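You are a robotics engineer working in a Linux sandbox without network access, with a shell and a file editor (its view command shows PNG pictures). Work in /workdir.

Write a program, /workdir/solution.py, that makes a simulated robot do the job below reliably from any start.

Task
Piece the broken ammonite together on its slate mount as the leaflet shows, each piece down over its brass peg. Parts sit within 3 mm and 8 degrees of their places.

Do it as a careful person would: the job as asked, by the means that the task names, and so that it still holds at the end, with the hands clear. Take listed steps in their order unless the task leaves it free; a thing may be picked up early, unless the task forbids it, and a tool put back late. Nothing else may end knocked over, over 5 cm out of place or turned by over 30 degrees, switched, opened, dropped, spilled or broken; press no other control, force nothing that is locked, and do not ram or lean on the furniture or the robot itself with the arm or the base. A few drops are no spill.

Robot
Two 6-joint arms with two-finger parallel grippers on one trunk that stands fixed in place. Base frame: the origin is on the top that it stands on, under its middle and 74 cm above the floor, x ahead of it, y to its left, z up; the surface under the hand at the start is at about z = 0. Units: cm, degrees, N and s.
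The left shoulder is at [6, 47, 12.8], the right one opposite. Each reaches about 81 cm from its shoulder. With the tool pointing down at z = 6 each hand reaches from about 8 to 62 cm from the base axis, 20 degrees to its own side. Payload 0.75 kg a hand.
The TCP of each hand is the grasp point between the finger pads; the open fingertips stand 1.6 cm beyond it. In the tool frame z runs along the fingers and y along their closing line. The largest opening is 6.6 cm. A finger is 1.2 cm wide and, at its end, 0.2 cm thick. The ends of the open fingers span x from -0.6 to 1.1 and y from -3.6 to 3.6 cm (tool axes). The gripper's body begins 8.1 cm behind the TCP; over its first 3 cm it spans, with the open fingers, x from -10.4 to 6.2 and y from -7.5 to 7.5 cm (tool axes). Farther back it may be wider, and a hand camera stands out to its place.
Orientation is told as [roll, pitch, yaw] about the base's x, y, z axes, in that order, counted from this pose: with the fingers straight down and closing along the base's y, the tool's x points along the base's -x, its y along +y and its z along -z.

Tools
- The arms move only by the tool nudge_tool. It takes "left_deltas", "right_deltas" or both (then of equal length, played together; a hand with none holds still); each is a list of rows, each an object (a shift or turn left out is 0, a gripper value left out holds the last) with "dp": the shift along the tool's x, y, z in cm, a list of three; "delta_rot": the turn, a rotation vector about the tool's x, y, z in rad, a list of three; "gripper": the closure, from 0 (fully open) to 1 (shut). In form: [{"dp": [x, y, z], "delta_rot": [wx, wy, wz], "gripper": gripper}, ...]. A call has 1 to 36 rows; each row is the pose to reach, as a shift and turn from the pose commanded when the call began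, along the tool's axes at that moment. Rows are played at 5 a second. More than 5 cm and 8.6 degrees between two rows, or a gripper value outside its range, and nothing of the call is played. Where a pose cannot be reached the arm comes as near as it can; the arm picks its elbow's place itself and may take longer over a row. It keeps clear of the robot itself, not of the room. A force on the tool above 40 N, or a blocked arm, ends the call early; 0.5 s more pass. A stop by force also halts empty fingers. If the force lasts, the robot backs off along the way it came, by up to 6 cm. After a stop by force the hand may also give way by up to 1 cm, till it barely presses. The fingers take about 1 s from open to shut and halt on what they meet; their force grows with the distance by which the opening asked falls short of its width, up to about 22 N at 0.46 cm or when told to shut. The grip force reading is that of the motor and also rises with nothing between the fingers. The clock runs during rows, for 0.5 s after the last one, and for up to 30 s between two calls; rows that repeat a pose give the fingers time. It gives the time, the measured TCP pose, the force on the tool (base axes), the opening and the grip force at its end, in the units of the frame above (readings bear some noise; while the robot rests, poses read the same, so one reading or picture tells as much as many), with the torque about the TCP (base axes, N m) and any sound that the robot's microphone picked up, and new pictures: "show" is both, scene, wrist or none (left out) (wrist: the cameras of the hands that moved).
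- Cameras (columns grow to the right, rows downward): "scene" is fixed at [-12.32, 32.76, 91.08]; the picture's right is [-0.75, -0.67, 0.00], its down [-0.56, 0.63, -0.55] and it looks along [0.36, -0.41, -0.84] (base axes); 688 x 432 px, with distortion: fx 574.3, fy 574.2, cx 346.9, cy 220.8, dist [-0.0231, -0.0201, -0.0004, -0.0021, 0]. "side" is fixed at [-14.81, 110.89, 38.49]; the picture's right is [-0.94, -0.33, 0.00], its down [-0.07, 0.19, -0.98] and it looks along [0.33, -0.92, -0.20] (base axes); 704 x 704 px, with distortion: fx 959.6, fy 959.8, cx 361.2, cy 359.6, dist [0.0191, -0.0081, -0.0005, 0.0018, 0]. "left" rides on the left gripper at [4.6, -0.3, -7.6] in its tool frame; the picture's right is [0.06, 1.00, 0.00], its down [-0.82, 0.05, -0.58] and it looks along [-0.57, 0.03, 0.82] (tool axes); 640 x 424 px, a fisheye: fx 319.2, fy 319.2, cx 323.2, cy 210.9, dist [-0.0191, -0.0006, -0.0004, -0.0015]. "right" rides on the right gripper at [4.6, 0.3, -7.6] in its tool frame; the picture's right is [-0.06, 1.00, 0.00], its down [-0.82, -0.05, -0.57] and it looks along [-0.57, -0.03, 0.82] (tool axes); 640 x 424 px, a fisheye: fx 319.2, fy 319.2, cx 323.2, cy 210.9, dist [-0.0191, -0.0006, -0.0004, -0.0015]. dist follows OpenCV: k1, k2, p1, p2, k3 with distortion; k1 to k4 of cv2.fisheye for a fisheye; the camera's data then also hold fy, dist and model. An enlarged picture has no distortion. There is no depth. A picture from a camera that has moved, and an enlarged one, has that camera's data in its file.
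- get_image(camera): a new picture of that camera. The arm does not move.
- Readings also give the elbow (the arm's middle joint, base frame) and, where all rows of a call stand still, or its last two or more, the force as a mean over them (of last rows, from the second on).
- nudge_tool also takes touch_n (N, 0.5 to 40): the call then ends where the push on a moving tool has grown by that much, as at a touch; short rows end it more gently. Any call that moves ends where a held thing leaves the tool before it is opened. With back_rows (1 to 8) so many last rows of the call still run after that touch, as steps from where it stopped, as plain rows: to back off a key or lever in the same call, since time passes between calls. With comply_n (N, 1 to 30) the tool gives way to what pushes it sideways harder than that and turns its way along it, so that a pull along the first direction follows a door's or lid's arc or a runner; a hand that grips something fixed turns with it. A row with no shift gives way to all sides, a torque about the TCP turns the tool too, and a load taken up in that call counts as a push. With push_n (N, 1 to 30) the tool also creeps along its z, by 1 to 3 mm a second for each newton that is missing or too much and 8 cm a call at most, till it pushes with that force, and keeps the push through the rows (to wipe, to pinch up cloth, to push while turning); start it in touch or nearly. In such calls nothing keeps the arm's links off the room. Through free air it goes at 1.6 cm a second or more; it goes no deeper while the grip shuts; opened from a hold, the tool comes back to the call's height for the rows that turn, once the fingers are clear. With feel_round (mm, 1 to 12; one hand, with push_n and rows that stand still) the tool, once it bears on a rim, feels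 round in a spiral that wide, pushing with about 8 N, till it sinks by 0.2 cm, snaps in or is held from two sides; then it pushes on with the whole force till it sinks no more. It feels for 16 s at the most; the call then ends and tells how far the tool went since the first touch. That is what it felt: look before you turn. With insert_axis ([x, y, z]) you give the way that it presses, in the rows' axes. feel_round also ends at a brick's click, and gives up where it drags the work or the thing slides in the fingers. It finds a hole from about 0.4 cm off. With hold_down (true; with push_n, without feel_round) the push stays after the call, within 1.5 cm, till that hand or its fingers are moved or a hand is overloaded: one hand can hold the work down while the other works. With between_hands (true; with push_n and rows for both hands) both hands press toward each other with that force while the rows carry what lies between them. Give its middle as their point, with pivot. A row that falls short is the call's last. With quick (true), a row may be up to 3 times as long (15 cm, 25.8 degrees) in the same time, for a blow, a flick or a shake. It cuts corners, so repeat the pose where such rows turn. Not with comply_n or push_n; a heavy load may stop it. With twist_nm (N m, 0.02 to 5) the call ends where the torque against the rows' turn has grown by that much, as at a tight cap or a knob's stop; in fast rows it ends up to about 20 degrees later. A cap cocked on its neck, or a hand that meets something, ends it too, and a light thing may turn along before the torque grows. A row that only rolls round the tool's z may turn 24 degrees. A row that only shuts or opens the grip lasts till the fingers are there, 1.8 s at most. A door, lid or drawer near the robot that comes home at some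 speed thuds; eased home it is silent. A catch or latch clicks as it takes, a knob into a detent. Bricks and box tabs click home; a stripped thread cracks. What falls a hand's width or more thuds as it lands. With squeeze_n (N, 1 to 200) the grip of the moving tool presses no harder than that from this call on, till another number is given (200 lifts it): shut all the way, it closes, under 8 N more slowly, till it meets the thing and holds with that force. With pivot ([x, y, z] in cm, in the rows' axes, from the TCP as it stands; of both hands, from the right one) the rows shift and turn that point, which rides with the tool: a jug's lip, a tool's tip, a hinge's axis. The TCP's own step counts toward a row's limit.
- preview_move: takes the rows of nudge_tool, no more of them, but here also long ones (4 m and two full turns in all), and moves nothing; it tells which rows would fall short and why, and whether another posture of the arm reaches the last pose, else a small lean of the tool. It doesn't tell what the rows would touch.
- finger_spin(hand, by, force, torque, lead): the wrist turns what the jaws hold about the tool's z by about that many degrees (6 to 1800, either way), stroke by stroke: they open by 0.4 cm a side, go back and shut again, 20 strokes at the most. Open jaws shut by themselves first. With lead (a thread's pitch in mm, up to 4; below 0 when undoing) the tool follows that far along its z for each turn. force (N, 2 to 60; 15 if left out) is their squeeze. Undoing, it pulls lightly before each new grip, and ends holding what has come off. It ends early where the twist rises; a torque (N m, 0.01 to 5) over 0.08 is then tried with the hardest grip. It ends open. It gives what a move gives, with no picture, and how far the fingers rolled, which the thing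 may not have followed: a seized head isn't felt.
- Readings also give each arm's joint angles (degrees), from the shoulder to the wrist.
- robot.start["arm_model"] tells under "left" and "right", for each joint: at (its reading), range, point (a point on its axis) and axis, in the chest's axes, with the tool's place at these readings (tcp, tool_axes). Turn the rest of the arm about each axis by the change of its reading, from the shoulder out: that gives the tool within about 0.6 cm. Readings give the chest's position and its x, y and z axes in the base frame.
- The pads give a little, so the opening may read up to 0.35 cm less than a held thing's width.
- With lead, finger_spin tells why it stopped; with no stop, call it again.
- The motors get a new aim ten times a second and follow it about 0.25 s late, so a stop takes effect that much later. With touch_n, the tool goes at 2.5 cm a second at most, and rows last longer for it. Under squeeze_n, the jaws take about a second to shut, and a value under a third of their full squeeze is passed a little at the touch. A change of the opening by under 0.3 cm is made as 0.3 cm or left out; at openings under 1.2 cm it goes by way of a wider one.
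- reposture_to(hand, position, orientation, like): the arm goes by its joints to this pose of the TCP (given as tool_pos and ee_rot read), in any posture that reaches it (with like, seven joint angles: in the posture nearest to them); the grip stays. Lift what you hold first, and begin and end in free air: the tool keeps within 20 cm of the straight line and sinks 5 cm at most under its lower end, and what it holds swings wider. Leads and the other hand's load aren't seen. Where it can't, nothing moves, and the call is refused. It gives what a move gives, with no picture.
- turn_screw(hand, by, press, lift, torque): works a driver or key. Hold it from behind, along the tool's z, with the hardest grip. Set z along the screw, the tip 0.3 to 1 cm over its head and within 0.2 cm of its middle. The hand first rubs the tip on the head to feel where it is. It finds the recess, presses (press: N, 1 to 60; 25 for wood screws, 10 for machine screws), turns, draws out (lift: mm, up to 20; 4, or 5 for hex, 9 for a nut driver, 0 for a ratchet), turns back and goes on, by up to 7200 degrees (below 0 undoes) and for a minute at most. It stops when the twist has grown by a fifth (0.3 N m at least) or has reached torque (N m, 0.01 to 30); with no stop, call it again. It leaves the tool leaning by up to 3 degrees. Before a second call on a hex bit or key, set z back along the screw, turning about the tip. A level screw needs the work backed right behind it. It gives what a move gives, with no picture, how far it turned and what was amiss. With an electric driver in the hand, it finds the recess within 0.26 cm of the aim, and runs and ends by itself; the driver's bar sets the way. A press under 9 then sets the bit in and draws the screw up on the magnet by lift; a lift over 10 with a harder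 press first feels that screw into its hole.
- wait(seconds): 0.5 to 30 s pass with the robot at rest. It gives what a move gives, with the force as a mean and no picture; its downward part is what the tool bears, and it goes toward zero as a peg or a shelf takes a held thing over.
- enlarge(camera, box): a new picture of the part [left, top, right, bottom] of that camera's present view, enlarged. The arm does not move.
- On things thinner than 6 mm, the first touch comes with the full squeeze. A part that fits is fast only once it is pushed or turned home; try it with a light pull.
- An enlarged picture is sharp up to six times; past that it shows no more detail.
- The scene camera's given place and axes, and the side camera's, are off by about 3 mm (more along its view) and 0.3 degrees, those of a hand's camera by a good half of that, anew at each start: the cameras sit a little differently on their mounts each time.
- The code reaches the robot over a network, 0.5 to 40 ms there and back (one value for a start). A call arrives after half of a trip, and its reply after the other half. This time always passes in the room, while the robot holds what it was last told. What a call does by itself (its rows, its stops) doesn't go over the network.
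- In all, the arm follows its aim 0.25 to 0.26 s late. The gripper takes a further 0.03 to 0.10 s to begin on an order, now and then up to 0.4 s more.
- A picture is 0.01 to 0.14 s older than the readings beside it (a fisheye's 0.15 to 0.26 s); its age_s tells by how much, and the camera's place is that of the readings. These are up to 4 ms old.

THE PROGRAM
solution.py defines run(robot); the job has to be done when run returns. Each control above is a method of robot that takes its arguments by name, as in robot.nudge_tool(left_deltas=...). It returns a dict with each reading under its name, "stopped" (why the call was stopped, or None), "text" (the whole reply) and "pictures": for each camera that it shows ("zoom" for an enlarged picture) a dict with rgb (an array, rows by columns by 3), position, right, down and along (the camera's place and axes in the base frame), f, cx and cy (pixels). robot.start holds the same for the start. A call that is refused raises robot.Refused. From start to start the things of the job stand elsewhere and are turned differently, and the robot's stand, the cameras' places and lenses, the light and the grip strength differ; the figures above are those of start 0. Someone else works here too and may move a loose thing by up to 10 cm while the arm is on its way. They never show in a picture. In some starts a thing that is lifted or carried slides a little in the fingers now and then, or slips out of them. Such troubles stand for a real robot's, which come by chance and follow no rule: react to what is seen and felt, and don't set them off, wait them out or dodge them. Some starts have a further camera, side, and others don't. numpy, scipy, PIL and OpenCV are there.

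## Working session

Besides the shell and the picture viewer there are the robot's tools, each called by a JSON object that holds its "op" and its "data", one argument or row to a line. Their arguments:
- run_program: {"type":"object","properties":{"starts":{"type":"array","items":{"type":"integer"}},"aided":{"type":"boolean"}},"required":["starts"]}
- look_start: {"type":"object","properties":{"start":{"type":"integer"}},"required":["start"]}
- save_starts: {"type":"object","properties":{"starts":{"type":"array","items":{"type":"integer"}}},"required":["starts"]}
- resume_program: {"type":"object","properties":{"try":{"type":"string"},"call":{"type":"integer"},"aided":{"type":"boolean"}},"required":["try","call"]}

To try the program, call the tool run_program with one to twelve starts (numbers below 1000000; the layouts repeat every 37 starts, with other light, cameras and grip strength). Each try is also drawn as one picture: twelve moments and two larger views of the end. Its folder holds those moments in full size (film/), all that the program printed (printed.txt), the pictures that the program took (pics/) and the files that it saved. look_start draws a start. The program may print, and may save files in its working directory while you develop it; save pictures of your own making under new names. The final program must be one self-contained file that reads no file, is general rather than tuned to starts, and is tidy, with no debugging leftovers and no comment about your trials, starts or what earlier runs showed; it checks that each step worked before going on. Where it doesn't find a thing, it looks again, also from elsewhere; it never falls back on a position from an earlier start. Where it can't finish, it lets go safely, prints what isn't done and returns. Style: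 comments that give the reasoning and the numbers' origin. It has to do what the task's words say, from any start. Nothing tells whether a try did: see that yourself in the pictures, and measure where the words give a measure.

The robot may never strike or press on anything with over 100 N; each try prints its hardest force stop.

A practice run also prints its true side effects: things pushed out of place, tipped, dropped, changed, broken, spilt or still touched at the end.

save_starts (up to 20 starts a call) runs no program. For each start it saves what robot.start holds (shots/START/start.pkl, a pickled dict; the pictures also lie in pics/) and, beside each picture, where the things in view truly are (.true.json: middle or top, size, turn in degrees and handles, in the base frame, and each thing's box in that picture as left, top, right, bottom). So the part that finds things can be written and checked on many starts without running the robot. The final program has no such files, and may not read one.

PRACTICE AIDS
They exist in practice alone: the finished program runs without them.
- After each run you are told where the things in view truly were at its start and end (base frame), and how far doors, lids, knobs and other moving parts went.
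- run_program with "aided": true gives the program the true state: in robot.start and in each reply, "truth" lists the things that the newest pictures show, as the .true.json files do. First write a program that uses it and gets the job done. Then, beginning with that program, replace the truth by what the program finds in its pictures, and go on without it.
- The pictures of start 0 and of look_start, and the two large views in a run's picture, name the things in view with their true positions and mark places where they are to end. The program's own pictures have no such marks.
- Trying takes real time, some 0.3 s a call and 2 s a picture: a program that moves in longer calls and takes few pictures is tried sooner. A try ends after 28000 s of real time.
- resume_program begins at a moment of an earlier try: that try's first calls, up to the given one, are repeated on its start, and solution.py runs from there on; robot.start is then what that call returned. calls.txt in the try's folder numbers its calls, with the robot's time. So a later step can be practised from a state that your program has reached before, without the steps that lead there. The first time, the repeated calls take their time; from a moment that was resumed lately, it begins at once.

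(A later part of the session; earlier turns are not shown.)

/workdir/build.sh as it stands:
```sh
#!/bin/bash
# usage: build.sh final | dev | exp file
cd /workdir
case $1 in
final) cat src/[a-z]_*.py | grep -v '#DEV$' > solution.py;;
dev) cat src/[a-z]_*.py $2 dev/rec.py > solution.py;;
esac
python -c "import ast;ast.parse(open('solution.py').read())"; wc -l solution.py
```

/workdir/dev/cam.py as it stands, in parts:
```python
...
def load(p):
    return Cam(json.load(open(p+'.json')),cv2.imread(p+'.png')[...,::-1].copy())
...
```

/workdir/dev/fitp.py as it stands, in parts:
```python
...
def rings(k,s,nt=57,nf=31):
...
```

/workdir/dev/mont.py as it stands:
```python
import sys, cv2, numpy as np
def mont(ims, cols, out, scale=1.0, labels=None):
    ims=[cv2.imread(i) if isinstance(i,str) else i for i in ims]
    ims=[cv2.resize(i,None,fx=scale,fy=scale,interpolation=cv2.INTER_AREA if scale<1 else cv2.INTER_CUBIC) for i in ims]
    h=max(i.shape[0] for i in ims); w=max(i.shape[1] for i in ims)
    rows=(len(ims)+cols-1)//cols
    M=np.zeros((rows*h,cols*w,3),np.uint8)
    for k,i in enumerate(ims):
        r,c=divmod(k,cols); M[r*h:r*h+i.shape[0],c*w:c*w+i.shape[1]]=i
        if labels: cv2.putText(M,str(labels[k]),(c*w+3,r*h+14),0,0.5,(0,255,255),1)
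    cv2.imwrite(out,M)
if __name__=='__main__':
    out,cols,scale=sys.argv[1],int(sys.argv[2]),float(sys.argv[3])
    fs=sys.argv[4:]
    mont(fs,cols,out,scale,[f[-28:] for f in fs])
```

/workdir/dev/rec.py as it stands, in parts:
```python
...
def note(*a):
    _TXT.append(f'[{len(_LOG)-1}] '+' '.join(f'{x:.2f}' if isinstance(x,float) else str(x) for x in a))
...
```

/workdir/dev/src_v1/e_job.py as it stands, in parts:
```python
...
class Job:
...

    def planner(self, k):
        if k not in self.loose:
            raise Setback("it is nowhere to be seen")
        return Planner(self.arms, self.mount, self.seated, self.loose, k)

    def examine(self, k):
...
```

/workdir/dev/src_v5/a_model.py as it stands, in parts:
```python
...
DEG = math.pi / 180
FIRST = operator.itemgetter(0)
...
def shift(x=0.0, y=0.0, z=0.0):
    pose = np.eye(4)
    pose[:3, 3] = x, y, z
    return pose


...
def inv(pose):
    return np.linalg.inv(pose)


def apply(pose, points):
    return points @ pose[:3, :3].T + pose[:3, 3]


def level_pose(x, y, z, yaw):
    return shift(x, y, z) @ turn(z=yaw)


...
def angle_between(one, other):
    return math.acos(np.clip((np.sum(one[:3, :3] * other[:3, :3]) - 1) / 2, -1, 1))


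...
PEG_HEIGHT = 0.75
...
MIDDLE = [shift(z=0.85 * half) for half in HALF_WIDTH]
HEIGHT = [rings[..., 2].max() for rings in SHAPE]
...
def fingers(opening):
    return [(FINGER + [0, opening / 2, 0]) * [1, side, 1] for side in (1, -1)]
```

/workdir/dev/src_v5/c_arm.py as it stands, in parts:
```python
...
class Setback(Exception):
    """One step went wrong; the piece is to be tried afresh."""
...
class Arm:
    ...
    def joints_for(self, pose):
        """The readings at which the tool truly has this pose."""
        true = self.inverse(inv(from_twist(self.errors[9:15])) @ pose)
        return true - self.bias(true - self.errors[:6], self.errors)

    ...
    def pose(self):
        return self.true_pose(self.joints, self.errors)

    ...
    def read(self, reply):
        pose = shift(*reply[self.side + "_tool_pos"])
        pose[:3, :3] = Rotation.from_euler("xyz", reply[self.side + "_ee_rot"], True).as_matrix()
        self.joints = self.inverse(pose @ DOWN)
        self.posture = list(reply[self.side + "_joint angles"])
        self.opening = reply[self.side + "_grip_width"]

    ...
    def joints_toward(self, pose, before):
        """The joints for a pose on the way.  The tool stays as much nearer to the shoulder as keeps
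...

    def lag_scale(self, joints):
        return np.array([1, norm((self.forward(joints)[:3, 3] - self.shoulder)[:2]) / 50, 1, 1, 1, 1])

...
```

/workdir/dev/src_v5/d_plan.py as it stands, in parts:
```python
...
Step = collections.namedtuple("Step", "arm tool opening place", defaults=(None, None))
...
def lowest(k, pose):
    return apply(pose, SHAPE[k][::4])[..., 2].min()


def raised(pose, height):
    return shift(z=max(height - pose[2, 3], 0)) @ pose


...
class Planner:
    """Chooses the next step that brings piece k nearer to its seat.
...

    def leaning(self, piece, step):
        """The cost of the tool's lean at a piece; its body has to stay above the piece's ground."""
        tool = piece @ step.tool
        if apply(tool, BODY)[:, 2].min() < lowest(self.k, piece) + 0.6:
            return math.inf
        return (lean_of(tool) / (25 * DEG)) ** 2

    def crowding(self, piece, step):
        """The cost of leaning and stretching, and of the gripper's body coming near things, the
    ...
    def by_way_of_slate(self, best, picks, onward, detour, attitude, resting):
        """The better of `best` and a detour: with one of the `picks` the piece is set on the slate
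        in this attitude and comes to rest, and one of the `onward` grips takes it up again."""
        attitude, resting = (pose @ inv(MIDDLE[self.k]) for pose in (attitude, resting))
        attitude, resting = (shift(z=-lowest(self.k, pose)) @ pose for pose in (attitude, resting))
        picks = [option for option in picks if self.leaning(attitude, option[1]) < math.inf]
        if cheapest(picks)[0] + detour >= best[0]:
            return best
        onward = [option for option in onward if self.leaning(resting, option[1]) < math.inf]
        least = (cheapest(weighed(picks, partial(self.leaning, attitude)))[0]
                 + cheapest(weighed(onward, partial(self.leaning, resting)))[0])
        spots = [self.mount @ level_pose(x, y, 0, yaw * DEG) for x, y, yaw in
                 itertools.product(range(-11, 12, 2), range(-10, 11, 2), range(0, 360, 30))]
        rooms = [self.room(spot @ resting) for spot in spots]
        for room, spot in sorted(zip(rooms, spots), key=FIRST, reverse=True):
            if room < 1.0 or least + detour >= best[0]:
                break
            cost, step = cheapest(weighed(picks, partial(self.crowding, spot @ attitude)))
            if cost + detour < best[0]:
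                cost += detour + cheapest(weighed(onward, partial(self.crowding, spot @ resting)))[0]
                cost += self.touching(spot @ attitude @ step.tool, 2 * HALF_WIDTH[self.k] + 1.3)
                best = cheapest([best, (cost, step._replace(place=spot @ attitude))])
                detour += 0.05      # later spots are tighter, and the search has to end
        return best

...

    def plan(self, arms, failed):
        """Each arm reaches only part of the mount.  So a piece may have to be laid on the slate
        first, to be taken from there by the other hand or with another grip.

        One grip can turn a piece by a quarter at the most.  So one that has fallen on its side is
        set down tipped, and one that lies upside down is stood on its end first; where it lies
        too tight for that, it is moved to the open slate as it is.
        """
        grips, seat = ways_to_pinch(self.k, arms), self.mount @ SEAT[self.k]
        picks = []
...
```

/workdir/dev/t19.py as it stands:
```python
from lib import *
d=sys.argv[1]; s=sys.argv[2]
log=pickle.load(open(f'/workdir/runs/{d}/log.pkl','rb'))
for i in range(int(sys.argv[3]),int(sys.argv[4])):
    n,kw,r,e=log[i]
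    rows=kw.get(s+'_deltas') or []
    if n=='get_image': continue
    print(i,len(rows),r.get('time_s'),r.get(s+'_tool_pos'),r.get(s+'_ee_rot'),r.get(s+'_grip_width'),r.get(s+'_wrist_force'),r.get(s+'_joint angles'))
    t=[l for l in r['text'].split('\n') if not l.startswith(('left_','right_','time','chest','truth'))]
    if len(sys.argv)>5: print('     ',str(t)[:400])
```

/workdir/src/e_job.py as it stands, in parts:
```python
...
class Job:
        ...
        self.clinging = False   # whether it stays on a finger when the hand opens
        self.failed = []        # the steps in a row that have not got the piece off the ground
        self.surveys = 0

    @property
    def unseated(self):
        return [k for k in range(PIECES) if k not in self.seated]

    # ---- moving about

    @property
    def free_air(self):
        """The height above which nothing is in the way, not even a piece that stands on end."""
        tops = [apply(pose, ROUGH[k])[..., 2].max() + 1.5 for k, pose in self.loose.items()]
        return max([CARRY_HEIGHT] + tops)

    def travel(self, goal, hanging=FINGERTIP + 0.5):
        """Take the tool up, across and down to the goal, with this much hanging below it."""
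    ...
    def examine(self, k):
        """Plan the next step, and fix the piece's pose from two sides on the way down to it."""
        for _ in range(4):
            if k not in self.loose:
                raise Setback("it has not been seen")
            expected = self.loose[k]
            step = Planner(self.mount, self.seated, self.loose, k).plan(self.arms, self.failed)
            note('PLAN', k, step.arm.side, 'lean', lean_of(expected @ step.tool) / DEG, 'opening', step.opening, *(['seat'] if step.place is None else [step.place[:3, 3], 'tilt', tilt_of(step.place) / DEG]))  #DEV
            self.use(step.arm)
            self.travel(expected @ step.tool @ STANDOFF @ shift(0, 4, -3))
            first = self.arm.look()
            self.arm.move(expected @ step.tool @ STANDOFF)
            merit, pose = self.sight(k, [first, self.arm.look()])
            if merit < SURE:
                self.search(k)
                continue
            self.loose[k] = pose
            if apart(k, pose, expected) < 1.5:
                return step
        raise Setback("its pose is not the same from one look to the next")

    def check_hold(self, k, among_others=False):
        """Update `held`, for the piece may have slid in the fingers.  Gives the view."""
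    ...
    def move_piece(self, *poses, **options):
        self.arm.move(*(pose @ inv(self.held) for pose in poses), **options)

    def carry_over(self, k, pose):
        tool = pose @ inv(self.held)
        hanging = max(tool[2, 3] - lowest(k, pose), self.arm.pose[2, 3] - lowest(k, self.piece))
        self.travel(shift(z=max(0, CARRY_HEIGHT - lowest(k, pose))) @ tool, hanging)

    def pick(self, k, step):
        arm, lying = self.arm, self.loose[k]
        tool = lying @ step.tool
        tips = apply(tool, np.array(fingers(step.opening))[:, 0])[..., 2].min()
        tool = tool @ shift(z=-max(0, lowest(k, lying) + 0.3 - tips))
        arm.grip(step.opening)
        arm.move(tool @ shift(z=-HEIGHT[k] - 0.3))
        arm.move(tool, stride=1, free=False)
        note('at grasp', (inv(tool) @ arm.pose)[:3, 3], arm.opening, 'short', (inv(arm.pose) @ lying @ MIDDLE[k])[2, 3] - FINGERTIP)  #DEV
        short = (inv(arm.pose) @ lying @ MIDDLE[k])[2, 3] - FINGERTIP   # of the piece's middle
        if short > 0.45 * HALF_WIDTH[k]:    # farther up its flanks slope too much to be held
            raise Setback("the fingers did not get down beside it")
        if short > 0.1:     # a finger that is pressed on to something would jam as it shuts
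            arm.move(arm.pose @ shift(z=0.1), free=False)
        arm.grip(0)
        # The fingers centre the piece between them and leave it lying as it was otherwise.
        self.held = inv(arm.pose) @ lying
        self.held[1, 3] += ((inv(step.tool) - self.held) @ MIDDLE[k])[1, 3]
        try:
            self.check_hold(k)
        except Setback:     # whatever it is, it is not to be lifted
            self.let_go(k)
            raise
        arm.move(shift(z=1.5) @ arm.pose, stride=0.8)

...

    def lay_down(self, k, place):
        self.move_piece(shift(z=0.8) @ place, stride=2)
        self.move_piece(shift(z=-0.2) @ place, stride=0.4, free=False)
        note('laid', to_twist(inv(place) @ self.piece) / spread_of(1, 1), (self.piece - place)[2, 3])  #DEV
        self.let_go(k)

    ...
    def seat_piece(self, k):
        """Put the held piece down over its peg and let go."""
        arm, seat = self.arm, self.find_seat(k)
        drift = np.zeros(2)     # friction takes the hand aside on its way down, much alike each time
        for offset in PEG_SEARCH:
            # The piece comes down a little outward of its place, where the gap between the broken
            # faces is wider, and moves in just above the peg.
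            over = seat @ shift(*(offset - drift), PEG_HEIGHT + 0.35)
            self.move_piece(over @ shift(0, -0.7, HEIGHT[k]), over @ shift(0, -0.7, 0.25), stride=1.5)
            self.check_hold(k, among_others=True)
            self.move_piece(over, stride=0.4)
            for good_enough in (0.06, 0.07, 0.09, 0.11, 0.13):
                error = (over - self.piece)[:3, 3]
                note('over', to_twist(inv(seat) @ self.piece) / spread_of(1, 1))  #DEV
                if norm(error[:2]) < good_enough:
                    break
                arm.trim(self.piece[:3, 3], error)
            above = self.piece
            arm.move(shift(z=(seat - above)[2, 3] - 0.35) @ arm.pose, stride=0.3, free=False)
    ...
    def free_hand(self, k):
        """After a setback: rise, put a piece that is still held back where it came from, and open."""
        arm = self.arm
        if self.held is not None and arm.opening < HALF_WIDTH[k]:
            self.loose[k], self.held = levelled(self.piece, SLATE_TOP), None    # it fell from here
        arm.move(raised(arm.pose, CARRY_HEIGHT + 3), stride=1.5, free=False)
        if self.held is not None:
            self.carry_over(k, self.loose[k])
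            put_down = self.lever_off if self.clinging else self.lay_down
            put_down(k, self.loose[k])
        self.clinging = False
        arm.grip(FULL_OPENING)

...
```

```bash
cd /workdir/dev && sed -n 108,127p ../runs/024_start170/notes.txt | cut -c1-150; python t19.py 024_start170 left 247 282 2>&1 | cut -c1-150; python - <<'E' 2>&1 | cut -c1-600
from lib import *
log=pickle.load(open('../runs/024_start170/log.pkl','rb'))
for i in (258,259,266,267,277): print(i,log[i][2]['text'][:420].replace('\n',' | '))
E
```

```text
[238] in hand 3.01 [ 0.06  0.02  0.35 -0.22 -0.58  1.52] 0.22 0.98
[238] BLOCKED
[241] in hand 2.98 [ 0.01 -0.02  0.   -0.17  0.16  0.38] 0.98 0.98
[242] over [ 1.65 -1.46  1.02 -0.24 -0.25  0.58]
[243] over [0.31 0.43 1.   3.44 5.38 1.31]
[244] over [0.05 0.52 1.   3.04 6.76 0.93]
[245] over [0.06 0.32 0.99 1.92 7.05 0.41]
[246] over [ 0.08 -0.03  1.01  0.93  7.2   0.31]
[247] down [ 0.05 -0.05  1.    1.54  7.28 -0.59]
[248] in hand 2.98 [ 0.   -0.    0.01 -0.12 -0.02  0.04] 0.99 0.99
[248] BLOCKED
[251] in hand 2.98 [ 0.   -0.01 -0.   -0.11  0.03  0.01] 0.97 0.97
[252] over [ 1.86 -0.74  1.02  0.59 -0.1   0.51]
[253] over [ 0.18 -0.2   0.99  2.03  5.75  0.4 ]
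[254] over [-0.21  0.09  1.02  2.74  6.83  0.81]
[255] over [-0.03 -0.12  0.99  2.06  6.63  0.7 ]
[256] down [ 0.01 -0.18  0.98  2.38  6.81  0.4 ]
[257] in hand 2.98 [ 0.    0.    0.   -0.07 -0.06 -0.01] 0.99 0.99
[257] BLOCKED
[260] in hand 2.98 [-0.   -0.   -0.   -0.12  0.04 -0.02] 1.00 1.00
247 10 509.6 [36.93, 7.02, 3.14] [5.2, 24.1, -38.4] 2.98 [-1.1, -0.8, 32.6] [52.1, 59.8, 0.0, 33.0, 0.5, 111.9, 12.6]
249 7 511.5 [37.25, 7.2, 4.11] [6.0, 23.4, -38.0] 2.98 [-7.3, 8.4, -2.3] [52.0, 59.0, 0.0, 32.6, -0.3, 112.6, 12.6]
250 11 514.2 [36.49, 8.97, 3.13] [5.0, 31.4, -37.4] 2.98 [-10.8, 12.6, 9.3] [50.5, 62.1, 0.0, 30.8, 2.2, 118.9, 12.2]
252 12 517.2 [35.7, 8.41, 3.09] [4.7, 31.5, -37.2] 2.98 [5.9, -5.9, -0.1] [51.3, 61.6, 0.0, 31.7, 3.1, 118.4, 13.4]
253 6 518.9 [36.9, 7.21, 3.09] [4.1, 25.5, -37.9] 2.98 [-3.2, 3.1, 10.8] [51.5, 60.7, 0.0, 31.6, 2.0, 113.5, 13.0]
254 6 520.6 [37.1, 6.79, 3.12] [3.5, 24.3, -37.8] 2.98 [-8.4, 11.6, 1.8] [51.5, 60.8, 0.0, 31.0, 2.4, 112.6, 13.3]
255 6 522.3 [37.04, 7.05, 3.1] [4.2, 24.6, -37.6] 2.98 [9.8, -12.6, 6.0] [51.5, 60.4, 0.0, 32.1, 1.8, 112.5, 13.3]
256 10 524.8 [37.03, 7.13, 3.09] [3.9, 24.4, -38.1] 2.98 [3.4, -2.5, 35.6] [51.5, 59.8, 0.0, 33.2, 1.8, 111.8, 12.7]
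258 7 526.7 [37.14, 7.13, 3.65] [4.3, 24.5, -38.1] 2.98 [-2.8, 2.6, -2.4] [51.5, 60.2, 0.0, 31.3, 1.5, 113.3, 12.7]
259 10 529.2 [36.05, 8.93, 3.1] [4.8, 32.1, -37.7] 2.98 [-11.5, 13.7, 14.5] [50.8, 61.7, 0.0, 31.7, 2.6, 119.0, 12.3]
261 12 532.2 [36.0, 8.23, 3.1] [5.4, 30.3, -36.5] 2.98 [9.7, -11.0, 1.8] [51.4, 61.7, 0.0, 31.2, 2.5, 117.8, 13.9]
262 6 533.9 [36.41, 7.15, 3.08] [3.8, 26.7, -36.5] 2.98 [-1.6, 3.5, 9.2] [51.5, 61.1, 0.0, 31.3, 3.3, 114.4, 14.7]
263 6 535.6 [36.77, 6.78, 3.07] [4.0, 24.8, -37.4] 2.98 [-3.9, 3.7, 10.0] [51.8, 60.8, 0.0, 31.2, 2.2, 113.0, 13.9]
264 6 537.3 [36.78, 6.8, 3.08] [4.3, 24.3, -37.5] 2.98 [1.1, -5.8, 7.6] [51.9, 60.2, 0.0, 32.3, 1.8, 112.2, 13.8]
265 5 538.8 [36.84, 6.91, 3.15] [4.9, 24.4, -37.2] 2.98 [0.1, -2.6, 2.0] [51.9, 60.2, 0.0, 32.3, 1.4, 112.4, 13.9]
266 10 541.0 [36.89, 6.88, 3.13] [4.2, 24.4, -38.7] 2.98 [0.5, -1.3, 1.6] [51.9, 60.2, 0.0, 32.3, 1.4, 112.2, 12.5]
267 10 543.5 [36.04, 7.48, 11.27] [3.3, 24.0, -38.9] 2.98 [5.5, -7.8, -2.3] [51.9, 55.8, 0.0, 25.1, 2.5, 123.2, 13.2]
268 21 548.2 [20.38, 1.34, 8.39] [5.3, 31.9, -62.0] 2.98 [-3.6, 8.8, -2.5] [72.4, 57.8, 0.0, 29.2, 0.4, 125.3, 9.0]
269 13 551.3 [20.95, 0.75, 3.25] [5.9, 31.4, -62.5] 2.98 [-3.0, 12.6, -1.4] [72.4, 61.6, 0.0, 31.6, -0.8, 118.8, 8.0]
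270 35 558.9 [20.78, -0.16, 3.06] [4.1, 29.7, -63.3] 2.98 [2.2, -1.7, 8.4] [72.4, 62.9, 0.0, 28.6, 0.6, 118.5, 8.1]
271 6 560.6 [20.86, -0.42, 4.22] [3.7, 28.2, -63.4] 2.98 [4.7, -15.1, -1.9] [72.4, 61.4, 0.0, 28.9, 0.6, 118.1, 8.2]
272 3 562.1 [20.87, -0.41, 4.43] [3.7, 27.7, -63.7] 4.29 [4.5, -14.7, -0.7] [72.4, 60.5, 0.0, 30.1, 0.5, 117.4, 7.9]
273 16 565.8 [20.55, 0.91, 12.41] [3.5, 26.9, -63.8] 4.29 [-0.7, -0.9, -2.1] [72.3, 54.1, 0.0, 27.0, 0.4, 126.0, 7.8]
274 3 567.5 [20.55, 0.91, 12.5] [3.5, 26.7, -63.5] 0.0 [3.4, -14.2, 2.0] [72.3, 53.9, 0.0, 27.1, 0.5, 125.9, 8.1]
275 3 569.4 [20.6, 0.95, 12.51] [3.8, 26.8, -63.4] 6.59 [2.2, -6.9, -1.3] [72.3, 53.9, 0.0, 27.2, 0.3, 126.0, 8.1]
276 3 570.5 [20.59, 0.95, 12.56] [3.8, 26.7, -63.4] 6.59 [2.0, -6.3, -0.6] [72.3, 53.9, 0.0, 27.2, 0.3, 126.0, 8.1]
277 9 571.2 [20.61, 0.91, 13.04] [3.7, 26.1, -63.5] 6.59 [1.4, -5.0, -1.6] [72.3, 53.3, 0.0, 27.1, 0.3, 126.0, 8.1]
278 6 572.9 [20.82, 1.18, 13.29] [4.3, 24.3, -63.1] 6.59 [5.0, -15.2, 2.3] [72.3, 49.8, 0.0, 33.0, -0.6, 122.0, 8.0]
279 3 574.0 [20.82, 1.19, 13.32] [4.3, 24.3, -63.1] 6.59 [4.0, -14.4, 1.7] [72.3, 49.7, 0.0, 33.0, -0.6, 122.0, 8.0]
280 7 575.9 [20.7, 1.26, 20.81] [2.7, 15.1, -63.2] 6.59 [0.3, -0.2, -3.7] [72.3, 43.1, 0.0, 28.5, -0.3, 123.8, 8.6]
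281 0 576.7 [20.71, 1.24, 20.59] [2.7, 15.4, -63.2] 6.59 [0.2, 1.1, 1.0] [72.3, 43.4, 0.0, 28.5, -0.3, 123.8, 8.6]
258 time_s: 526.7 | left_tool_pos: [37.14, 7.13, 3.65] | left_ee_rot: [4.3, 24.5, -38.1] | left_wrist_force: [-2.8, 2.6, -2.4] | left_mean force: [-2.68, 3.07, -2.15] | left_wrist_torque: [-0.14, -0.09, 0.03] | left_grip_width: 2.98 | left_finger_force: 22.1 | left_joint angles: [51.5, 60.2, 0.0, 31.3, 1.5, 113.3, 12.7] | left_elbow: [24.0, 24.3, 22.6] | right_tool_pos: [32.53, -48.36, 24.1] | right_ee_rot: [-3.6, 1.0, -2.4] | right_wrist_force
259 time_s: 529.2 | left_tool_pos: [36.05, 8.93, 3.1] | left_ee_rot: [4.8, 32.1, -37.7] | left_wrist_force: [-11.5, 13.7, 14.5] | left_mean force: [-11.61, 14.06, 14.39] | left_wrist_torque: [-0.18, 0.15, -0.08] | left_grip_width: 2.98 | left_finger_force: 22.0 | left_joint angles: [50.8, 61.7, 0.0, 31.7, 2.6, 119.0, 12.3] | left_elbow: [24.49, 24.29, 21.8] | right_tool_pos: [32.53, -48.36, 24.09] | right_ee_rot: [-3.6, 1.0, -2.4] | right_wrist
266 time_s: 541.0 | left_tool_pos: [36.89, 6.88, 3.13] | left_ee_rot: [4.2, 24.4, -38.7] | left_wrist_force: [0.5, -1.3, 1.6] | left_wrist_torque: [-0.04, 0.01, -0.03] | left_grip_width: 2.98 | left_finger_force: 22.8 | left_joint angles: [51.9, 60.2, 0.0, 32.3, 1.4, 112.2, 12.5] | left_elbow: [23.91, 24.21, 22.5] | right_tool_pos: [32.53, -48.36, 24.09] | right_ee_rot: [-3.6, 1.1, -2.4] | right_wrist_force: [-0.6, -0.2, -0.3] | right_wrist_tor
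267 time_s: 543.5 | left_tool_pos: [36.04, 7.48, 11.27] | left_ee_rot: [3.3, 24.0, -38.9] | left_wrist_force: [5.5, -7.8, -2.3] | left_mean force: [5.12, -6.82, -2.73] | left_wrist_torque: [-0.07, -0.13, 0.02] | left_grip_width: 2.98 | left_finger_force: 21.4 | left_joint angles: [51.9, 55.8, 0.0, 25.1, 2.5, 123.2, 13.2] | left_elbow: [23.4, 24.81, 24.7] | right_tool_pos: [32.53, -48.36, 24.08] | right_ee_rot: [-3.6, 1.1, -2.4] | right_wrist_fo
277 time_s: 571.2 | left_tool_pos: [20.61, 0.91, 13.04] | left_ee_rot: [3.7, 26.1, -63.5] | left_wrist_force: [1.4, -5.0, -1.6] | left_wrist_torque: [0.2, 0.01, 0.03] | left_grip_width: 6.59 | left_finger_force: 0.0 | left_joint angles: [72.3, 53.3, 0.0, 27.1, 0.3, 126.0, 8.1] | left_elbow: [14.39, 20.7, 25.9] | left hand out of reach, approached as far as the arm can: row 1 (row 1: joint 5 at its end (1 is at the shoulder); short by 1.0 
```

```bash
cd /workdir/dev && sed -n 88,109p ../runs/024_start170/notes.txt | cut -c1-150; grep calibrated ../runs/024_start170/notes.txt; python t19.py 024_start170 left 218 246 2>&1 | cut -c1-150;  sed -n 144,175p ../runs/024_start170/notes.txt | cut -c1-150
```

```text
[201] in hand 3.14 [-0.05 -0.08 -0.01  0.25 -0.11 -0.44] 0.98 0.98
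[204] in hand 3.14 [-0.01  0.    0.    0.   -0.03 -0.02] 0.95 0.95
[206] laid [-0.11 -0.08  0.1  -0.05 -0.1  -0.12] 0.10
[211] PLAN 5 left lean 11.90 opening 5.20 seat
[216] sight 5 0.92 [23.36 -9.13  1.7 ] tilt 0.03 roll -0.01 moved 0.11
[219] at grasp [ 0.04 -0.13  0.  ] 5.15 short -0.70
[221] in hand 3.23 [-0.02 -0.1  -0.04  0.33 -0.2  -0.21] 0.78 0.78
[223] in hand 3.23 [-0.01 -0.   -0.03  0.15 -0.07  0.09] 0.80 0.80
[225] in hand 3.23 [ 0.    0.    0.01  0.28  0.06 -0.24] 0.91 0.91
[225] mount 101 106 [-0.01  0.04  0.01 -0.01  0.14  0.12]
[227] in hand 3.20 [-0.41  0.06  0.32  1.85 20.43 -1.59] 0.27 0.97
[228] over [-0.05 -0.12  1.39  0.12  0.49 -0.06]
[229] over [-0.03 -0.05  1.31  0.19  0.18  0.03]
[230] down [-0.16  0.13  0.66  1.03  0.84 -0.53]
[231] in hand 3.10 [-0.18  0.04  0.99  4.26 22.82  2.46] 0.19 0.98
[231] BLOCKED
[234] in hand 3.10 [-0.01 -0.    0.01 -0.06  0.05  0.  ] 0.99 0.99
[235] over [ 1.88 -0.98  1.07  0.06 -0.13 -0.1 ]
[236] over [ 0.19 -0.2   0.93  2.2   5.63  0.58]
[237] down [ 0.08 -0.16  0.64  2.62  6.19  0.57]
[238] in hand 3.01 [ 0.06  0.02  0.35 -0.22 -0.58  1.52] 0.22 0.98
[238] BLOCKED
[16] calibrated right 7 2.44 [31.03  0.02] -88.51 [ 0.    0.1  -0.07  0.87 -0.32 -0.42 -0.03  0.03 -0.2  -0.   -0.   -0.08 -0.2  -1.65 -0.    0.68 -0.06  0.61 -0.16  0.44  0.21]
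[32] calibrated left 7 1.80 [31.03  0.02] -88.51 [ 1.51 -0.29  0.03 -0.92 -0.32 -0.34  0.3  -0.13  0.19 -1.2   0.34  0.06 -0.59  0.4   0.17  0.07 -1.04 -2.07 -1.34  0.17  0.09]
218 6 460.1 [23.61, -8.98, 6.87] [4.6, -11.3, -63.6] 5.15 [-0.6, -0.8, 1.8] [74.8, 44.8, 0.0, 52.0, -6.9, 73.2, 13.0]
219 9 462.4 [23.81, -9.63, 3.67] [4.3, -11.2, -63.8] 5.15 [-3.1, 9.2, 1.1] [74.7, 48.0, 0.0, 52.0, -6.7, 70.0, 13.0]
220 3 463.9 [23.9, -9.68, 3.71] [4.0, -11.4, -63.8] 3.23 [-2.8, 4.9, 3.8] [74.5, 48.0, 0.0, 51.9, -6.5, 69.7, 12.8]
222 7 466.0 [23.97, -9.76, 5.04] [3.9, -10.9, -63.9] 3.23 [1.2, -4.4, -4.8] [74.4, 48.1, 0.0, 49.3, -6.1, 72.9, 12.1]
224 21 470.9 [38.75, 12.38, 8.91] [4.5, -11.8, -39.0] 3.23 [1.5, -3.1, -3.2] [49.3, 19.9, 0.0, 90.8, -7.7, 58.8, 14.2]
226 12 473.9 [37.19, 7.53, 5.41] [4.7, -12.4, -38.4] 3.2 [0.8, 0.0, 3.2] [54.9, 27.3, 0.0, 86.0, -9.6, 56.5, 21.5]
228 9 476.3 [36.96, 7.24, 4.87] [4.0, 8.0, -35.5] 3.23 [-4.0, 8.0, 2.7] [52.7, 41.2, 0.0, 61.9, -1.4, 85.7, 17.0]
229 5 477.8 [36.92, 7.19, 4.79] [3.9, 8.3, -35.4] 3.23 [-5.7, 8.1, 2.9] [52.7, 41.4, 0.0, 61.7, -1.3, 85.9, 17.1]
230 11 480.5 [36.93, 7.01, 4.13] [3.1, 7.6, -36.2] 3.1 [-1.8, 3.5, 14.9] [52.6, 41.5, 0.0, 62.8, -0.8, 83.9, 16.3]
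232 7 482.6 [36.79, 7.07, 4.25] [3.0, 8.2, -36.2] 3.1 [-1.1, 0.5, -4.6] [52.6, 41.5, 0.0, 62.6, -0.6, 84.6, 16.2]
233 15 486.1 [36.04, 8.87, 3.75] [5.9, 31.6, -35.3] 3.1 [-4.9, 4.9, -0.4] [50.8, 61.3, 0.0, 31.3, 2.7, 119.5, 14.5]
235 10 488.6 [35.74, 8.66, 3.5] [6.0, 32.0, -35.1] 3.1 [-0.4, 0.0, -0.3] [51.1, 61.7, 0.0, 31.0, 3.0, 119.7, 15.0]
236 6 490.3 [36.81, 7.29, 3.37] [4.3, 26.0, -35.6] 3.07 [6.8, -9.4, 4.9] [51.2, 60.7, 0.0, 31.2, 2.9, 114.3, 15.1]
237 10 492.8 [36.89, 7.23, 3.07] [3.9, 25.4, -35.9] 3.01 [-6.0, 8.2, 19.7] [51.1, 60.3, 0.0, 32.4, 2.9, 112.9, 14.8]
239 7 494.8 [36.98, 7.07, 3.49] [3.8, 25.0, -36.0] 2.98 [6.3, -9.3, -0.7] [51.1, 60.4, 0.0, 31.2, 2.9, 113.6, 14.8]
240 10 497.3 [36.14, 9.19, 3.14] [5.8, 32.3, -36.9] 2.98 [-6.9, 9.0, 6.8] [50.8, 61.5, 0.0, 32.2, 1.9, 119.0, 12.6]
242 13 500.4 [36.22, 8.94, 3.11] [5.9, 31.8, -36.4] 2.98 [4.1, 2.6, 11.4] [50.8, 61.9, 0.0, 31.2, 2.0, 119.1, 13.1]
243 6 502.1 [36.5, 6.75, 3.07] [2.7, 25.6, -37.6] 2.98 [3.9, 0.1, 10.0] [51.5, 60.9, 0.0, 31.3, 3.7, 113.3, 13.9]
244 6 503.9 [36.68, 6.55, 3.09] [3.4, 24.3, -37.7] 2.98 [3.7, -4.7, 9.3] [51.8, 60.5, 0.0, 31.6, 2.6, 112.3, 13.8]
245 6 505.6 [36.76, 6.71, 3.11] [4.7, 24.2, -37.6] 2.98 [-0.8, 0.5, 3.1] [52.1, 60.4, 0.0, 31.9, 1.4, 112.4, 13.7]
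[291] sight 5 0.86 [19.71  0.59  1.6 ] tilt 0.05 roll -0.04 moved 2.33
[291] PLAN 5 left lean 0.05 opening 5.20 seat
[295] sight 5 0.93 [19.7   0.65  1.75] tilt 0.09 roll -0.06 moved 0.17
[298] at grasp [ 0.16  0.09 -0.03] 5.18 short -0.67
[300] in hand 3.23 [-0.04 -0.1  -0.11  0.04 -0.06 -2.66] 0.43 0.87
[302] in hand 3.23 [ 0.    0.01 -0.01  0.13 -0.24 -0.06] 0.85 0.96
[304] in hand 3.23 [ 0.    0.    0.01  0.02 -0.05 -0.09] 0.87 0.87
[304] mount 106 106 [ 0.01 -0.02  0.03 -0.03  0.2  -0.03]
[306] in hand 3.23 [ 0.    0.   -0.01 -0.03 -0.05 -0.15] 0.88 0.88
[307] over [-0.2  -0.08  1.32  0.16  0.26 -0.1 ]
[308] over [-0.05  0.22  1.25  0.42 -0.11  0.29]
[309] over [-0.14  0.01  1.15 -0.27 -0.01 -0.22]
[310] over [-0.03  0.08  1.2  -0.1  -0.43 -0.15]
[311] down [ 0.09  0.01  0.04 -0.24 -0.42 -0.04]
[312] in hand 3.23 [-0.01  0.07  0.05  1.12  0.58 -1.51] 0.84 0.94
[318] sits 5 [ 0.09  0.07  0.24 -0.18  0.44 -1.56] 0.94
[318] PLAN 6 left lean 0.49 opening 5.49 seat
[322] sight 6 0.97 [26.35 23.27  0.98] tilt 0.01 roll 0.01 moved 0.32
[325] at grasp [-0.02  0.01  0.01] 5.50 short -0.71
[327] in hand 3.42 [-0.02 -0.08 -0.07  0.16 -0.13 -0.17] 0.96 0.96
[329] in hand 3.42 [ 0.   -0.   -0.01 -0.05 -0.07 -0.04] 0.94 0.94
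[332] in hand 3.42 [-0.01  0.01  0.02  0.    0.09 -0.01] 0.90 0.90
[332] mount 97 103 [-0.05 -0.02  0.02  0.16  0.01  0.05]
[334] in hand 3.42 [-0.   -0.    0.01 -0.04  0.15  0.03] 0.92 0.92
[335] over [-0.04 -0.01  1.14  0.16  0.06 -0.03]
[336] down [-0.   -0.    0.1   0.44 -0.03 -0.03]
[337] in hand 3.42 [-0.01 -0.    0.02  0.01  0.28 -0.08] 0.89 0.89
[343] sits 6 [-0.05 -0.01  0.26  0.4   1.43 -0.22] 0.98
[343] PLAN 7 left lean 0.97 opening 5.82 seat
[348] sight 7 0.93 [43.55 31.06  1.01] tilt 0.08 roll -0.02 moved 0.27
[351] at grasp [-0.18 -0.11  0.09] 5.79 short -0.79
[353] in hand 3.84 [-0.01 -0.12 -0.04  0.11 -0.27 -1.27] 0.88 0.88
```

```bash
cd /workdir && cd dev && cat > t31.py <<'E'
import glob,re,sys,numpy as np
n=0
for f in sorted(sum([glob.glob(f'../runs/{a}*/notes.txt') for a in sys.argv[1:]],[])):
    L=open(f).read().split('\n')
    for j,l in enumerate(L):
        n+=' sits ' in l
        m=re.match(r'\[(\d+)\] in hand ([\d.]+) \[(.*)\] ',l)
        if m:
            v=np.array(m[3].split(),float)
            if (abs(v[3:]).max()>7 or abs(v[:3]).max()>.45): print(f[8:20],m[1],'after',L[j-1].split()[1],v.round(1).tolist(),'next',[x.split()[1] for x in L[j+1:j+6] if x])
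print(n,'seatings')
E
python t31.py 012 013 014 015 024 | cut -c1-170; grep -c BLOCKED ../runs/024*/notes.txt ../runs/014*/notes.txt | tr '\n' ' ' | sed 's#../runs/##g;s#/notes.txt##g'
```

```text
012_start119 156 after down [-0.2, 0.0, 0.2, 1.8, 13.6, -0.2] next ['BLOCKED', 'in', 'over', 'over', 'over']
012_start119 165 after down [-0.2, 0.0, 0.2, 1.0, 10.6, -0.1] next ['BLOCKED', 'in', 'over', 'over', 'over']
012_start119 270 after at [0.3, -0.2, 0.4, -6.4, -10.8, -0.9] next ['in', 'in', 'mount', 'in', 'over']
012_start127 201 after at [0.2, -0.2, 0.4, -2.8, -9.2, -1.3] next ['in', 'STOPPED', 'SETBACK', 'sight', 'PLAN']
012_start128 212 after in [-0.2, 0.1, 0.1, 7.7, 9.8, 1.6] next ['mount', 'in', 'over', 'over', 'down']
012_start129 181 after in [0.1, -0.0, -1.5, -0.2, 0.2, -1.6] next ['in', 'mount', 'in', 'over', 'over']
013_start136 395 after in [0.2, 0.0, -1.6, -0.6, 0.0, 0.5] next ['in', 'mount', 'in', 'over', 'over']
014_start138 232 after down [0.2, 0.0, 0.4, -0.4, -11.0, 2.4] next ['BLOCKED', 'in', 'over', 'over', 'over']
015_start131 132 after at [0.0, 0.0, -0.2, 9.4, 5.4, 2.8] next ['in', 'in', 'mount', 'in', 'over']
015_start131 217 after down [-0.2, 0.0, 0.1, 0.6, 8.6, -0.9] next ['BLOCKED', 'in', 'over', 'over', 'over']
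015_start150 214 after down [-0.2, 0.0, 0.1, 0.9, 9.3, -1.0] next ['BLOCKED', 'in', 'over', 'down', 'in']
015_start155 99 after down [-0.2, -0.0, 0.2, -2.0, 9.9, 0.4] next ['BLOCKED', 'in', 'over', 'over', 'down']
015_start155 318 after down [0.2, 0.0, 0.3, -1.4, -7.4, 1.1] next ['BLOCKED', 'in', 'over', 'over', 'over']
024_start170 227 after mount [-0.4, 0.1, 0.3, 1.8, 20.4, -1.6] next ['over', 'over', 'down', 'in', 'BLOCKED']
024_start170 231 after down [-0.2, 0.0, 1.0, 4.3, 22.8, 2.5] next ['BLOCKED', 'in', 'over', 'over', 'down']
024_start171 104 after down [-0.2, -0.0, 0.2, -1.4, 10.5, -0.4] next ['BLOCKED', 'in', 'over', 'over', 'over']
024_start175 287 after in [0.0, -0.0, -1.2, -2.0, -0.7, -0.7] next ['in', 'mount', 'in', 'over', 'over']
024_start179 292 after in [0.1, -0.0, -1.5, -2.2, -0.8, 0.6] next ['in', 'mount', 'in', 'over', 'over']
430 seatings
024_start170:5 024_start171:1 024_start172:0 024_start173:0 024_start174:0 024_start175:1 024_start176:1 024_start177:1 024_start178:3 024_start179:1 024_start180:3 024_start181:2 014_start137:2 014_start138:2 014_start139:0 014_start140:0 014_start141:1 014_start142:2 014_start143:2 014_start144:2 014_start145:0 014_start146:0 014_start147:1 014_start148:0 
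```

```bash
cd /workdir && python - <<'E'
p='src/e_job.py'; s=open(p).read()
def rep(a,b):
    global s
    assert s.count(a)==1,a
    s=s.replace(a,b)
rep('''        tips = apply(tool, np.array(fingers(step.opening))[:, 0])[..., 2].min()
        tool = tool @ shift(z=-max(0, lowest(k, lying) + 0.3 - tips))
''','''        tool = tool @ shift(z=-max(0, lowest(k, lying) + 0.3 - lowest_tip(tool, step.opening)))
''')
rep('''    def carry_over(self, k, pose):
''','''    def jutting(self, k, pose):
        """How far the fingertips stand out below the held piece when it has this pose."""
        return max(0, lowest(k, pose) - lowest_tip(pose @ inv(self.held), self.arm.opening))

    def carry_over(self, k, pose):
''')
rep('''    def lay_down(self, k, place):
''','''    def lay_down(self, k, place):
        place = shift(z=self.jutting(k, place)) @ place
''')
rep('''            # The piece comes down a little outward of its place, where the gap between the broken
            # faces is wider, and moves in just above the peg.
            over = seat @ shift(*(offset - drift), PEG_HEIGHT + 0.35)
            self.move_piece(over @ shift(0, -0.7, HEIGHT[k]), over @ shift(0, -0.7, 0.25), stride=1.5)
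            self.check_hold(k, among_others=True)
''','''            if self.jutting(k, seat) > 0 or not arm.attains(seat @ inv(self.held)):
                raise Setback("it has slid too far in the fingers")
            # The piece comes down a little outward of its place, where the gap between the broken
            # faces is wider, and moves in just above the peg.
            over = seat @ shift(*(offset - drift), PEG_HEIGHT + 0.35)
            for height in (HEIGHT[k], 0.25):
                self.move_piece(over @ shift(0.15, -0.7, height), stride=1.5)
            self.check_hold(k, among_others=True)
            if angle_between(self.piece, seat) > 10 * DEG:     # one end has caught on something
                note('CAUGHT')  #DEV
                continue
''')
rep('''        """After a setback: rise, put a piece that is still held back where it came from, and open."""
''','''        """After a setback: rise, put down a piece that is still held, and open."""
''')
rep('''            self.carry_over(k, self.loose[k])
            put_down = self.lever_off if self.clinging else self.lay_down
            put_down(k, self.loose[k])
''','''            place = self.planner(k).place_for(Step(arm, inv(self.held)))
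            self.carry_over(k, place)
            put_down = self.lever_off if self.clinging else self.lay_down
            put_down(k, place)
''')
rep('''            step = Planner(self.mount, self.seated, self.loose, k).plan(self.arms, self.failed)
''','''            step = self.planner(k).plan(self.arms, self.failed)
''')
rep('''    # ---- moving about
''','''    def planner(self, k):
        return Planner(self.mount, self.seated, self.loose, k)

    # ---- moving about
''')
open(p,'w').write(s)

p='src/c_arm.py'; s=open(p).read()
rep('''    def lag_scale(self, joints):
''','''    def attains(self, pose):
        """Whether a move to this pose would get all the way there, if only just."""
        joints = self.joints_for(pose)
        return np.allclose(self.joints_toward(pose, joints), joints)

    def lag_scale(self, joints):
''')
open(p,'w').write(s)

p='src/d_plan.py'; s=open(p).read()
rep('''def raised(pose, height):
''','''def lowest_tip(tool, opening):
    return min(apply(tool, rings[0])[:, 2].min() for rings in fingers(opening))


def raised(pose, height):
''')
rep('''        spots = [self.mount @ level_pose(x, y, 0, yaw * DEG) for x, y, yaw in
                 itertools.product(range(-11, 12, 2), range(-10, 11, 2), range(0, 360, 30))]
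        rooms = [self.room(spot @ resting) for spot in spots]
        for room, spot in sorted(zip(rooms, spots), key=FIRST, reverse=True):
            if room < 1.0 or least + detour >= best[0]:
''','''        for spot in self.free_spots(resting):
            if least + detour >= best[0]:
''')
rep('''    def leaning(self, piece, step):
''','''    def free_spots(self, resting):
        """Poses on the slate with room for a piece that rests like this, the roomiest first."""
        spots = [self.mount @ level_pose(x, y, 0, yaw * DEG) for x, y, yaw in
                 itertools.product(range(-11, 12, 2), range(-10, 11, 2), range(0, 360, 30))]
        rooms = [(self.room(spot @ resting), spot) for spot in spots]
        return [spot for room, spot in sorted(rooms, key=FIRST, reverse=True) if room >= 1]

    def leaning(self, piece, step):
''')
rep('''    def plan(self, arms, failed):
''','''    def place_for(self, grip):
        """Where to put down a piece held in this grip: back where it lay or, if it has swung too
        far in the fingers for that, the same way up on the slate."""
        if self.crowding(self.lying, grip) < math.inf:
            return self.lying
        x, y = (self.lying @ MIDDLE[self.k])[:2, 3]
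        resting = shift(-x, -y, -lowest(self.k, self.lying)) @ self.lying
        places = [self.lying] + [spot @ resting for spot in self.free_spots(resting)]
        return min(places, key=lambda place: self.crowding(place, grip))

    def plan(self, arms, failed):
''')
open(p,'w').write(s)
E
cat dev/rec.py dev/exp4.py; sed -n 60,90p runs/024_start171/notes.txt | cut -c1-140 | grep -n -i -B12 -A8 cling
```

```text
# ---- dev wrapper
import pickle as _pickle, time as _time, traceback as _tb
np.set_printoptions(precision=2,suppress=True,linewidth=190)
_LOG=[]; _TXT=[]
def note(*a):
    _TXT.append(f'[{len(_LOG)-1}] '+' '.join(f'{x:.2f}' if isinstance(x,float) else str(x) for x in a))
def keep(name,**kw): _LOG[-1][3].setdefault(name,[]).append(kw)
class _Rec:
    def __init__(s,robot):
        s.robot=robot; s.start=robot.start; s.Refused=robot.Refused; s.last=robot.start; s.add('start',{},robot.start)
    def add(s,n,kw,r):
        d=dict(r); d['pictures']={c:{k:v for k,v in p.items() if k!='rgb'} for c,p in (r.get('pictures') or {}).items()}
        _LOG.append((n,kw,d,{})); s.last=r
        if r.get('stopped'): note('STOPPED',r['stopped'])
        for key in r:
            if 'sound' in key or 'heard' in key: note('SOUND',key,r[key])
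    def __getattr__(s,n):
        def f(**kw):
            r=getattr(s.robot,n)(**kw); s.add(n,kw,r); return r
        return f
_look=Arm.look
def _look2(self,*a,**k):
    v=_look(self,*a,**k); keep('view',pose=v.pose,tool=self.pose,opening=self.opening,side=self.side,joints=self.joints,errors=self.errors); v.index=len(_LOG)-1; return v
Arm.look=_look2
_run=run
def run(robot):
    t=_time.process_time()
    try: _run(_Rec(robot))
    except BaseException: note(_tb.format_exc()); raise
    finally:
        _pickle.dump(_LOG,open('log.pkl','wb')); open('notes.txt','w').write('\n'.join(_TXT)+'\n')
        print('calls',len(_LOG),'pics',sum(len(l[2]['pictures']) for l in _LOG),'cpu',round(_time.process_time()-t))

# drop injection: pieces from a random subset are let go once, at a random point of a random carry
_carry=Job.carry_over; _rng=[]; _todo={}
def _carry2(self,k,pose):
    if not _rng:
        _rng.append(np.random.default_rng(int(self.robot.start['pictures']['left']['rgb'].sum())%100000))
        for j in _rng[0].choice(9,3,replace=False): _todo[int(j)]=1
    rng=_rng[0]
    if _todo.pop(k,0):
        if rng.random()<.5:
            f=rng.uniform(.3,1.05); p=self.piece.copy(); p[:2,3]+=f*(pose-p)[:2,3]
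        else:
            p=pose.copy(); p[:2,3]+=rng.uniform(0,1)*(self.mount@POLE-p)[:2,3]
            if not self.arm.reaches(shift(z=5)@p@inv(self.held)): p=pose.copy()
        _carry(self,k,shift(z=-3)@p); self.arm.grip(self.arm.opening+1.5); self.arm.grip(0)
        note('INJECTED DROP',k,p[:3,3]); raise Setback('injected drop')
    _carry(self,k,pose)
Job.carry_over=_carry2
```

```bash
cd /workdir && grep -n -i -B10 -A14 cling runs/024_start171/notes.txt | cut -c1-140
```

```text
47-[111] over [-0.24 -0.05  0.94  0.78  0.04 -0.71]
48-[112] down [-0.08 -0.03  0.01  0.99 -0.19 -0.9 ]
49-[113] in hand 2.24 [ 0.    0.01  0.   -0.04 -0.    0.01] 0.80 0.80
50-[119] sits 1 [-0.14 -0.03  0.12 -0.59  1.39 -0.21] 0.81
51-[119] PLAN 2 right lean 1.16 opening 4.48 [33.78  1.35  1.6 ] tilt 0.00
52-[124] sight 2 0.85 [ 25.99 -23.92   0.73] tilt 0.03 roll -0.01 moved 0.39
53-[127] at grasp [-0.02  0.1   0.13] 4.48 short -0.69
54-[129] in hand 2.40 [-0.05 -0.06  0.16  0.21  0.37 -1.89] 0.73 0.98
55-[132] in hand 2.44 [-0.06  0.01 -0.01  0.06  0.07 -2.18] 0.81 0.98
56-[134] laid [ 0.05 -0.11  0.07 -0.15 -0.02  0.03] 0.07
57:[138] SETBACK piece 3 it clings to a finger
58-[155] sight 2 0.97 [ 26.04 -24.37   0.82] tilt 0.05 roll -0.02 moved 1.60
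59-[155] PLAN 2 right lean 0.05 opening 4.48 [33.78  1.35  1.6 ] tilt 0.00
60-[160] sight 2 0.98 [ 26.07 -24.36   0.87] tilt 0.08 roll 0.02 moved 0.06
61-[163] at grasp [-0.08  0.07 -0.01] 4.48 short -0.54
62-[165] in hand 2.40 [-0.01 -0.05 -0.02  0.26  0.14 -0.79] 0.98 0.98
63-[168] in hand 2.40 [ 0.    0.   -0.01  0.05  0.13 -0.4 ] 0.97 0.97
64-[170] laid [ 0.02 -0.01  0.05 -0.06  0.19 -0.  ] 0.05
65-[175] PLAN 2 left lean 0.30 opening 4.48 seat
66-[181] sight 2 0.94 [33.76  1.37  1.66] tilt 0.05 roll 0.02 moved 0.05
67-[184] at grasp [-0.02 -0.04  0.14] 4.48 short -0.70
68-[186] in hand 2.40 [-0.01 -0.07 -0.04  0.19  0.31  0.31] 0.92 0.92
69-[188] in hand 2.40 [-0.    0.   -0.01  0.08  0.2   0.09] 0.93 0.93
70-[190] in hand 2.40 [ 0.01 -0.01  0.01 -0.09 -0.26 -0.07] 0.96 0.96
71-[190] mount 119 120 [-0.04 -0.01 -0.02  0.03  0.11  0.11]
```

```bash
cd /workdir && cat > dev/exp6.py <<'E'

# injection: two pieces are first aimed 1 cm over their neighbour; once the believed mount is shifted
_fs=Job.find_seat; _rng=[]; _todo={}; _mt={}
def _init(self):
    if not _rng:
        _rng.append(np.random.default_rng(int(self.robot.start['pictures']['left']['rgb'].sum())%100000))
        a=_rng[0].choice(9,3,replace=False)
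        for j in a[:2]: _todo[int(j)]=1
        _mt[int(a[2])]=1
def _fs2(self,k):
    _init(self); rng=_rng[0]
    if _mt.pop(k,0):
        a=rng.uniform(0,6.28); self.mount=self.mount@level_pose(3*math.cos(a),3*math.sin(a),0,rng.uniform(-8,8)*DEG); note('INJECTED MOUNT SHIFT',k)
    s=_fs(self,k)
    if _todo.pop(k,0):
        note('INJECTED CATCH',k); return s@shift(-1.1)
    return s
Job.find_seat=_fs2
E
./build.sh dev dev/exp6.py
```

```text
1661 solution.py
```

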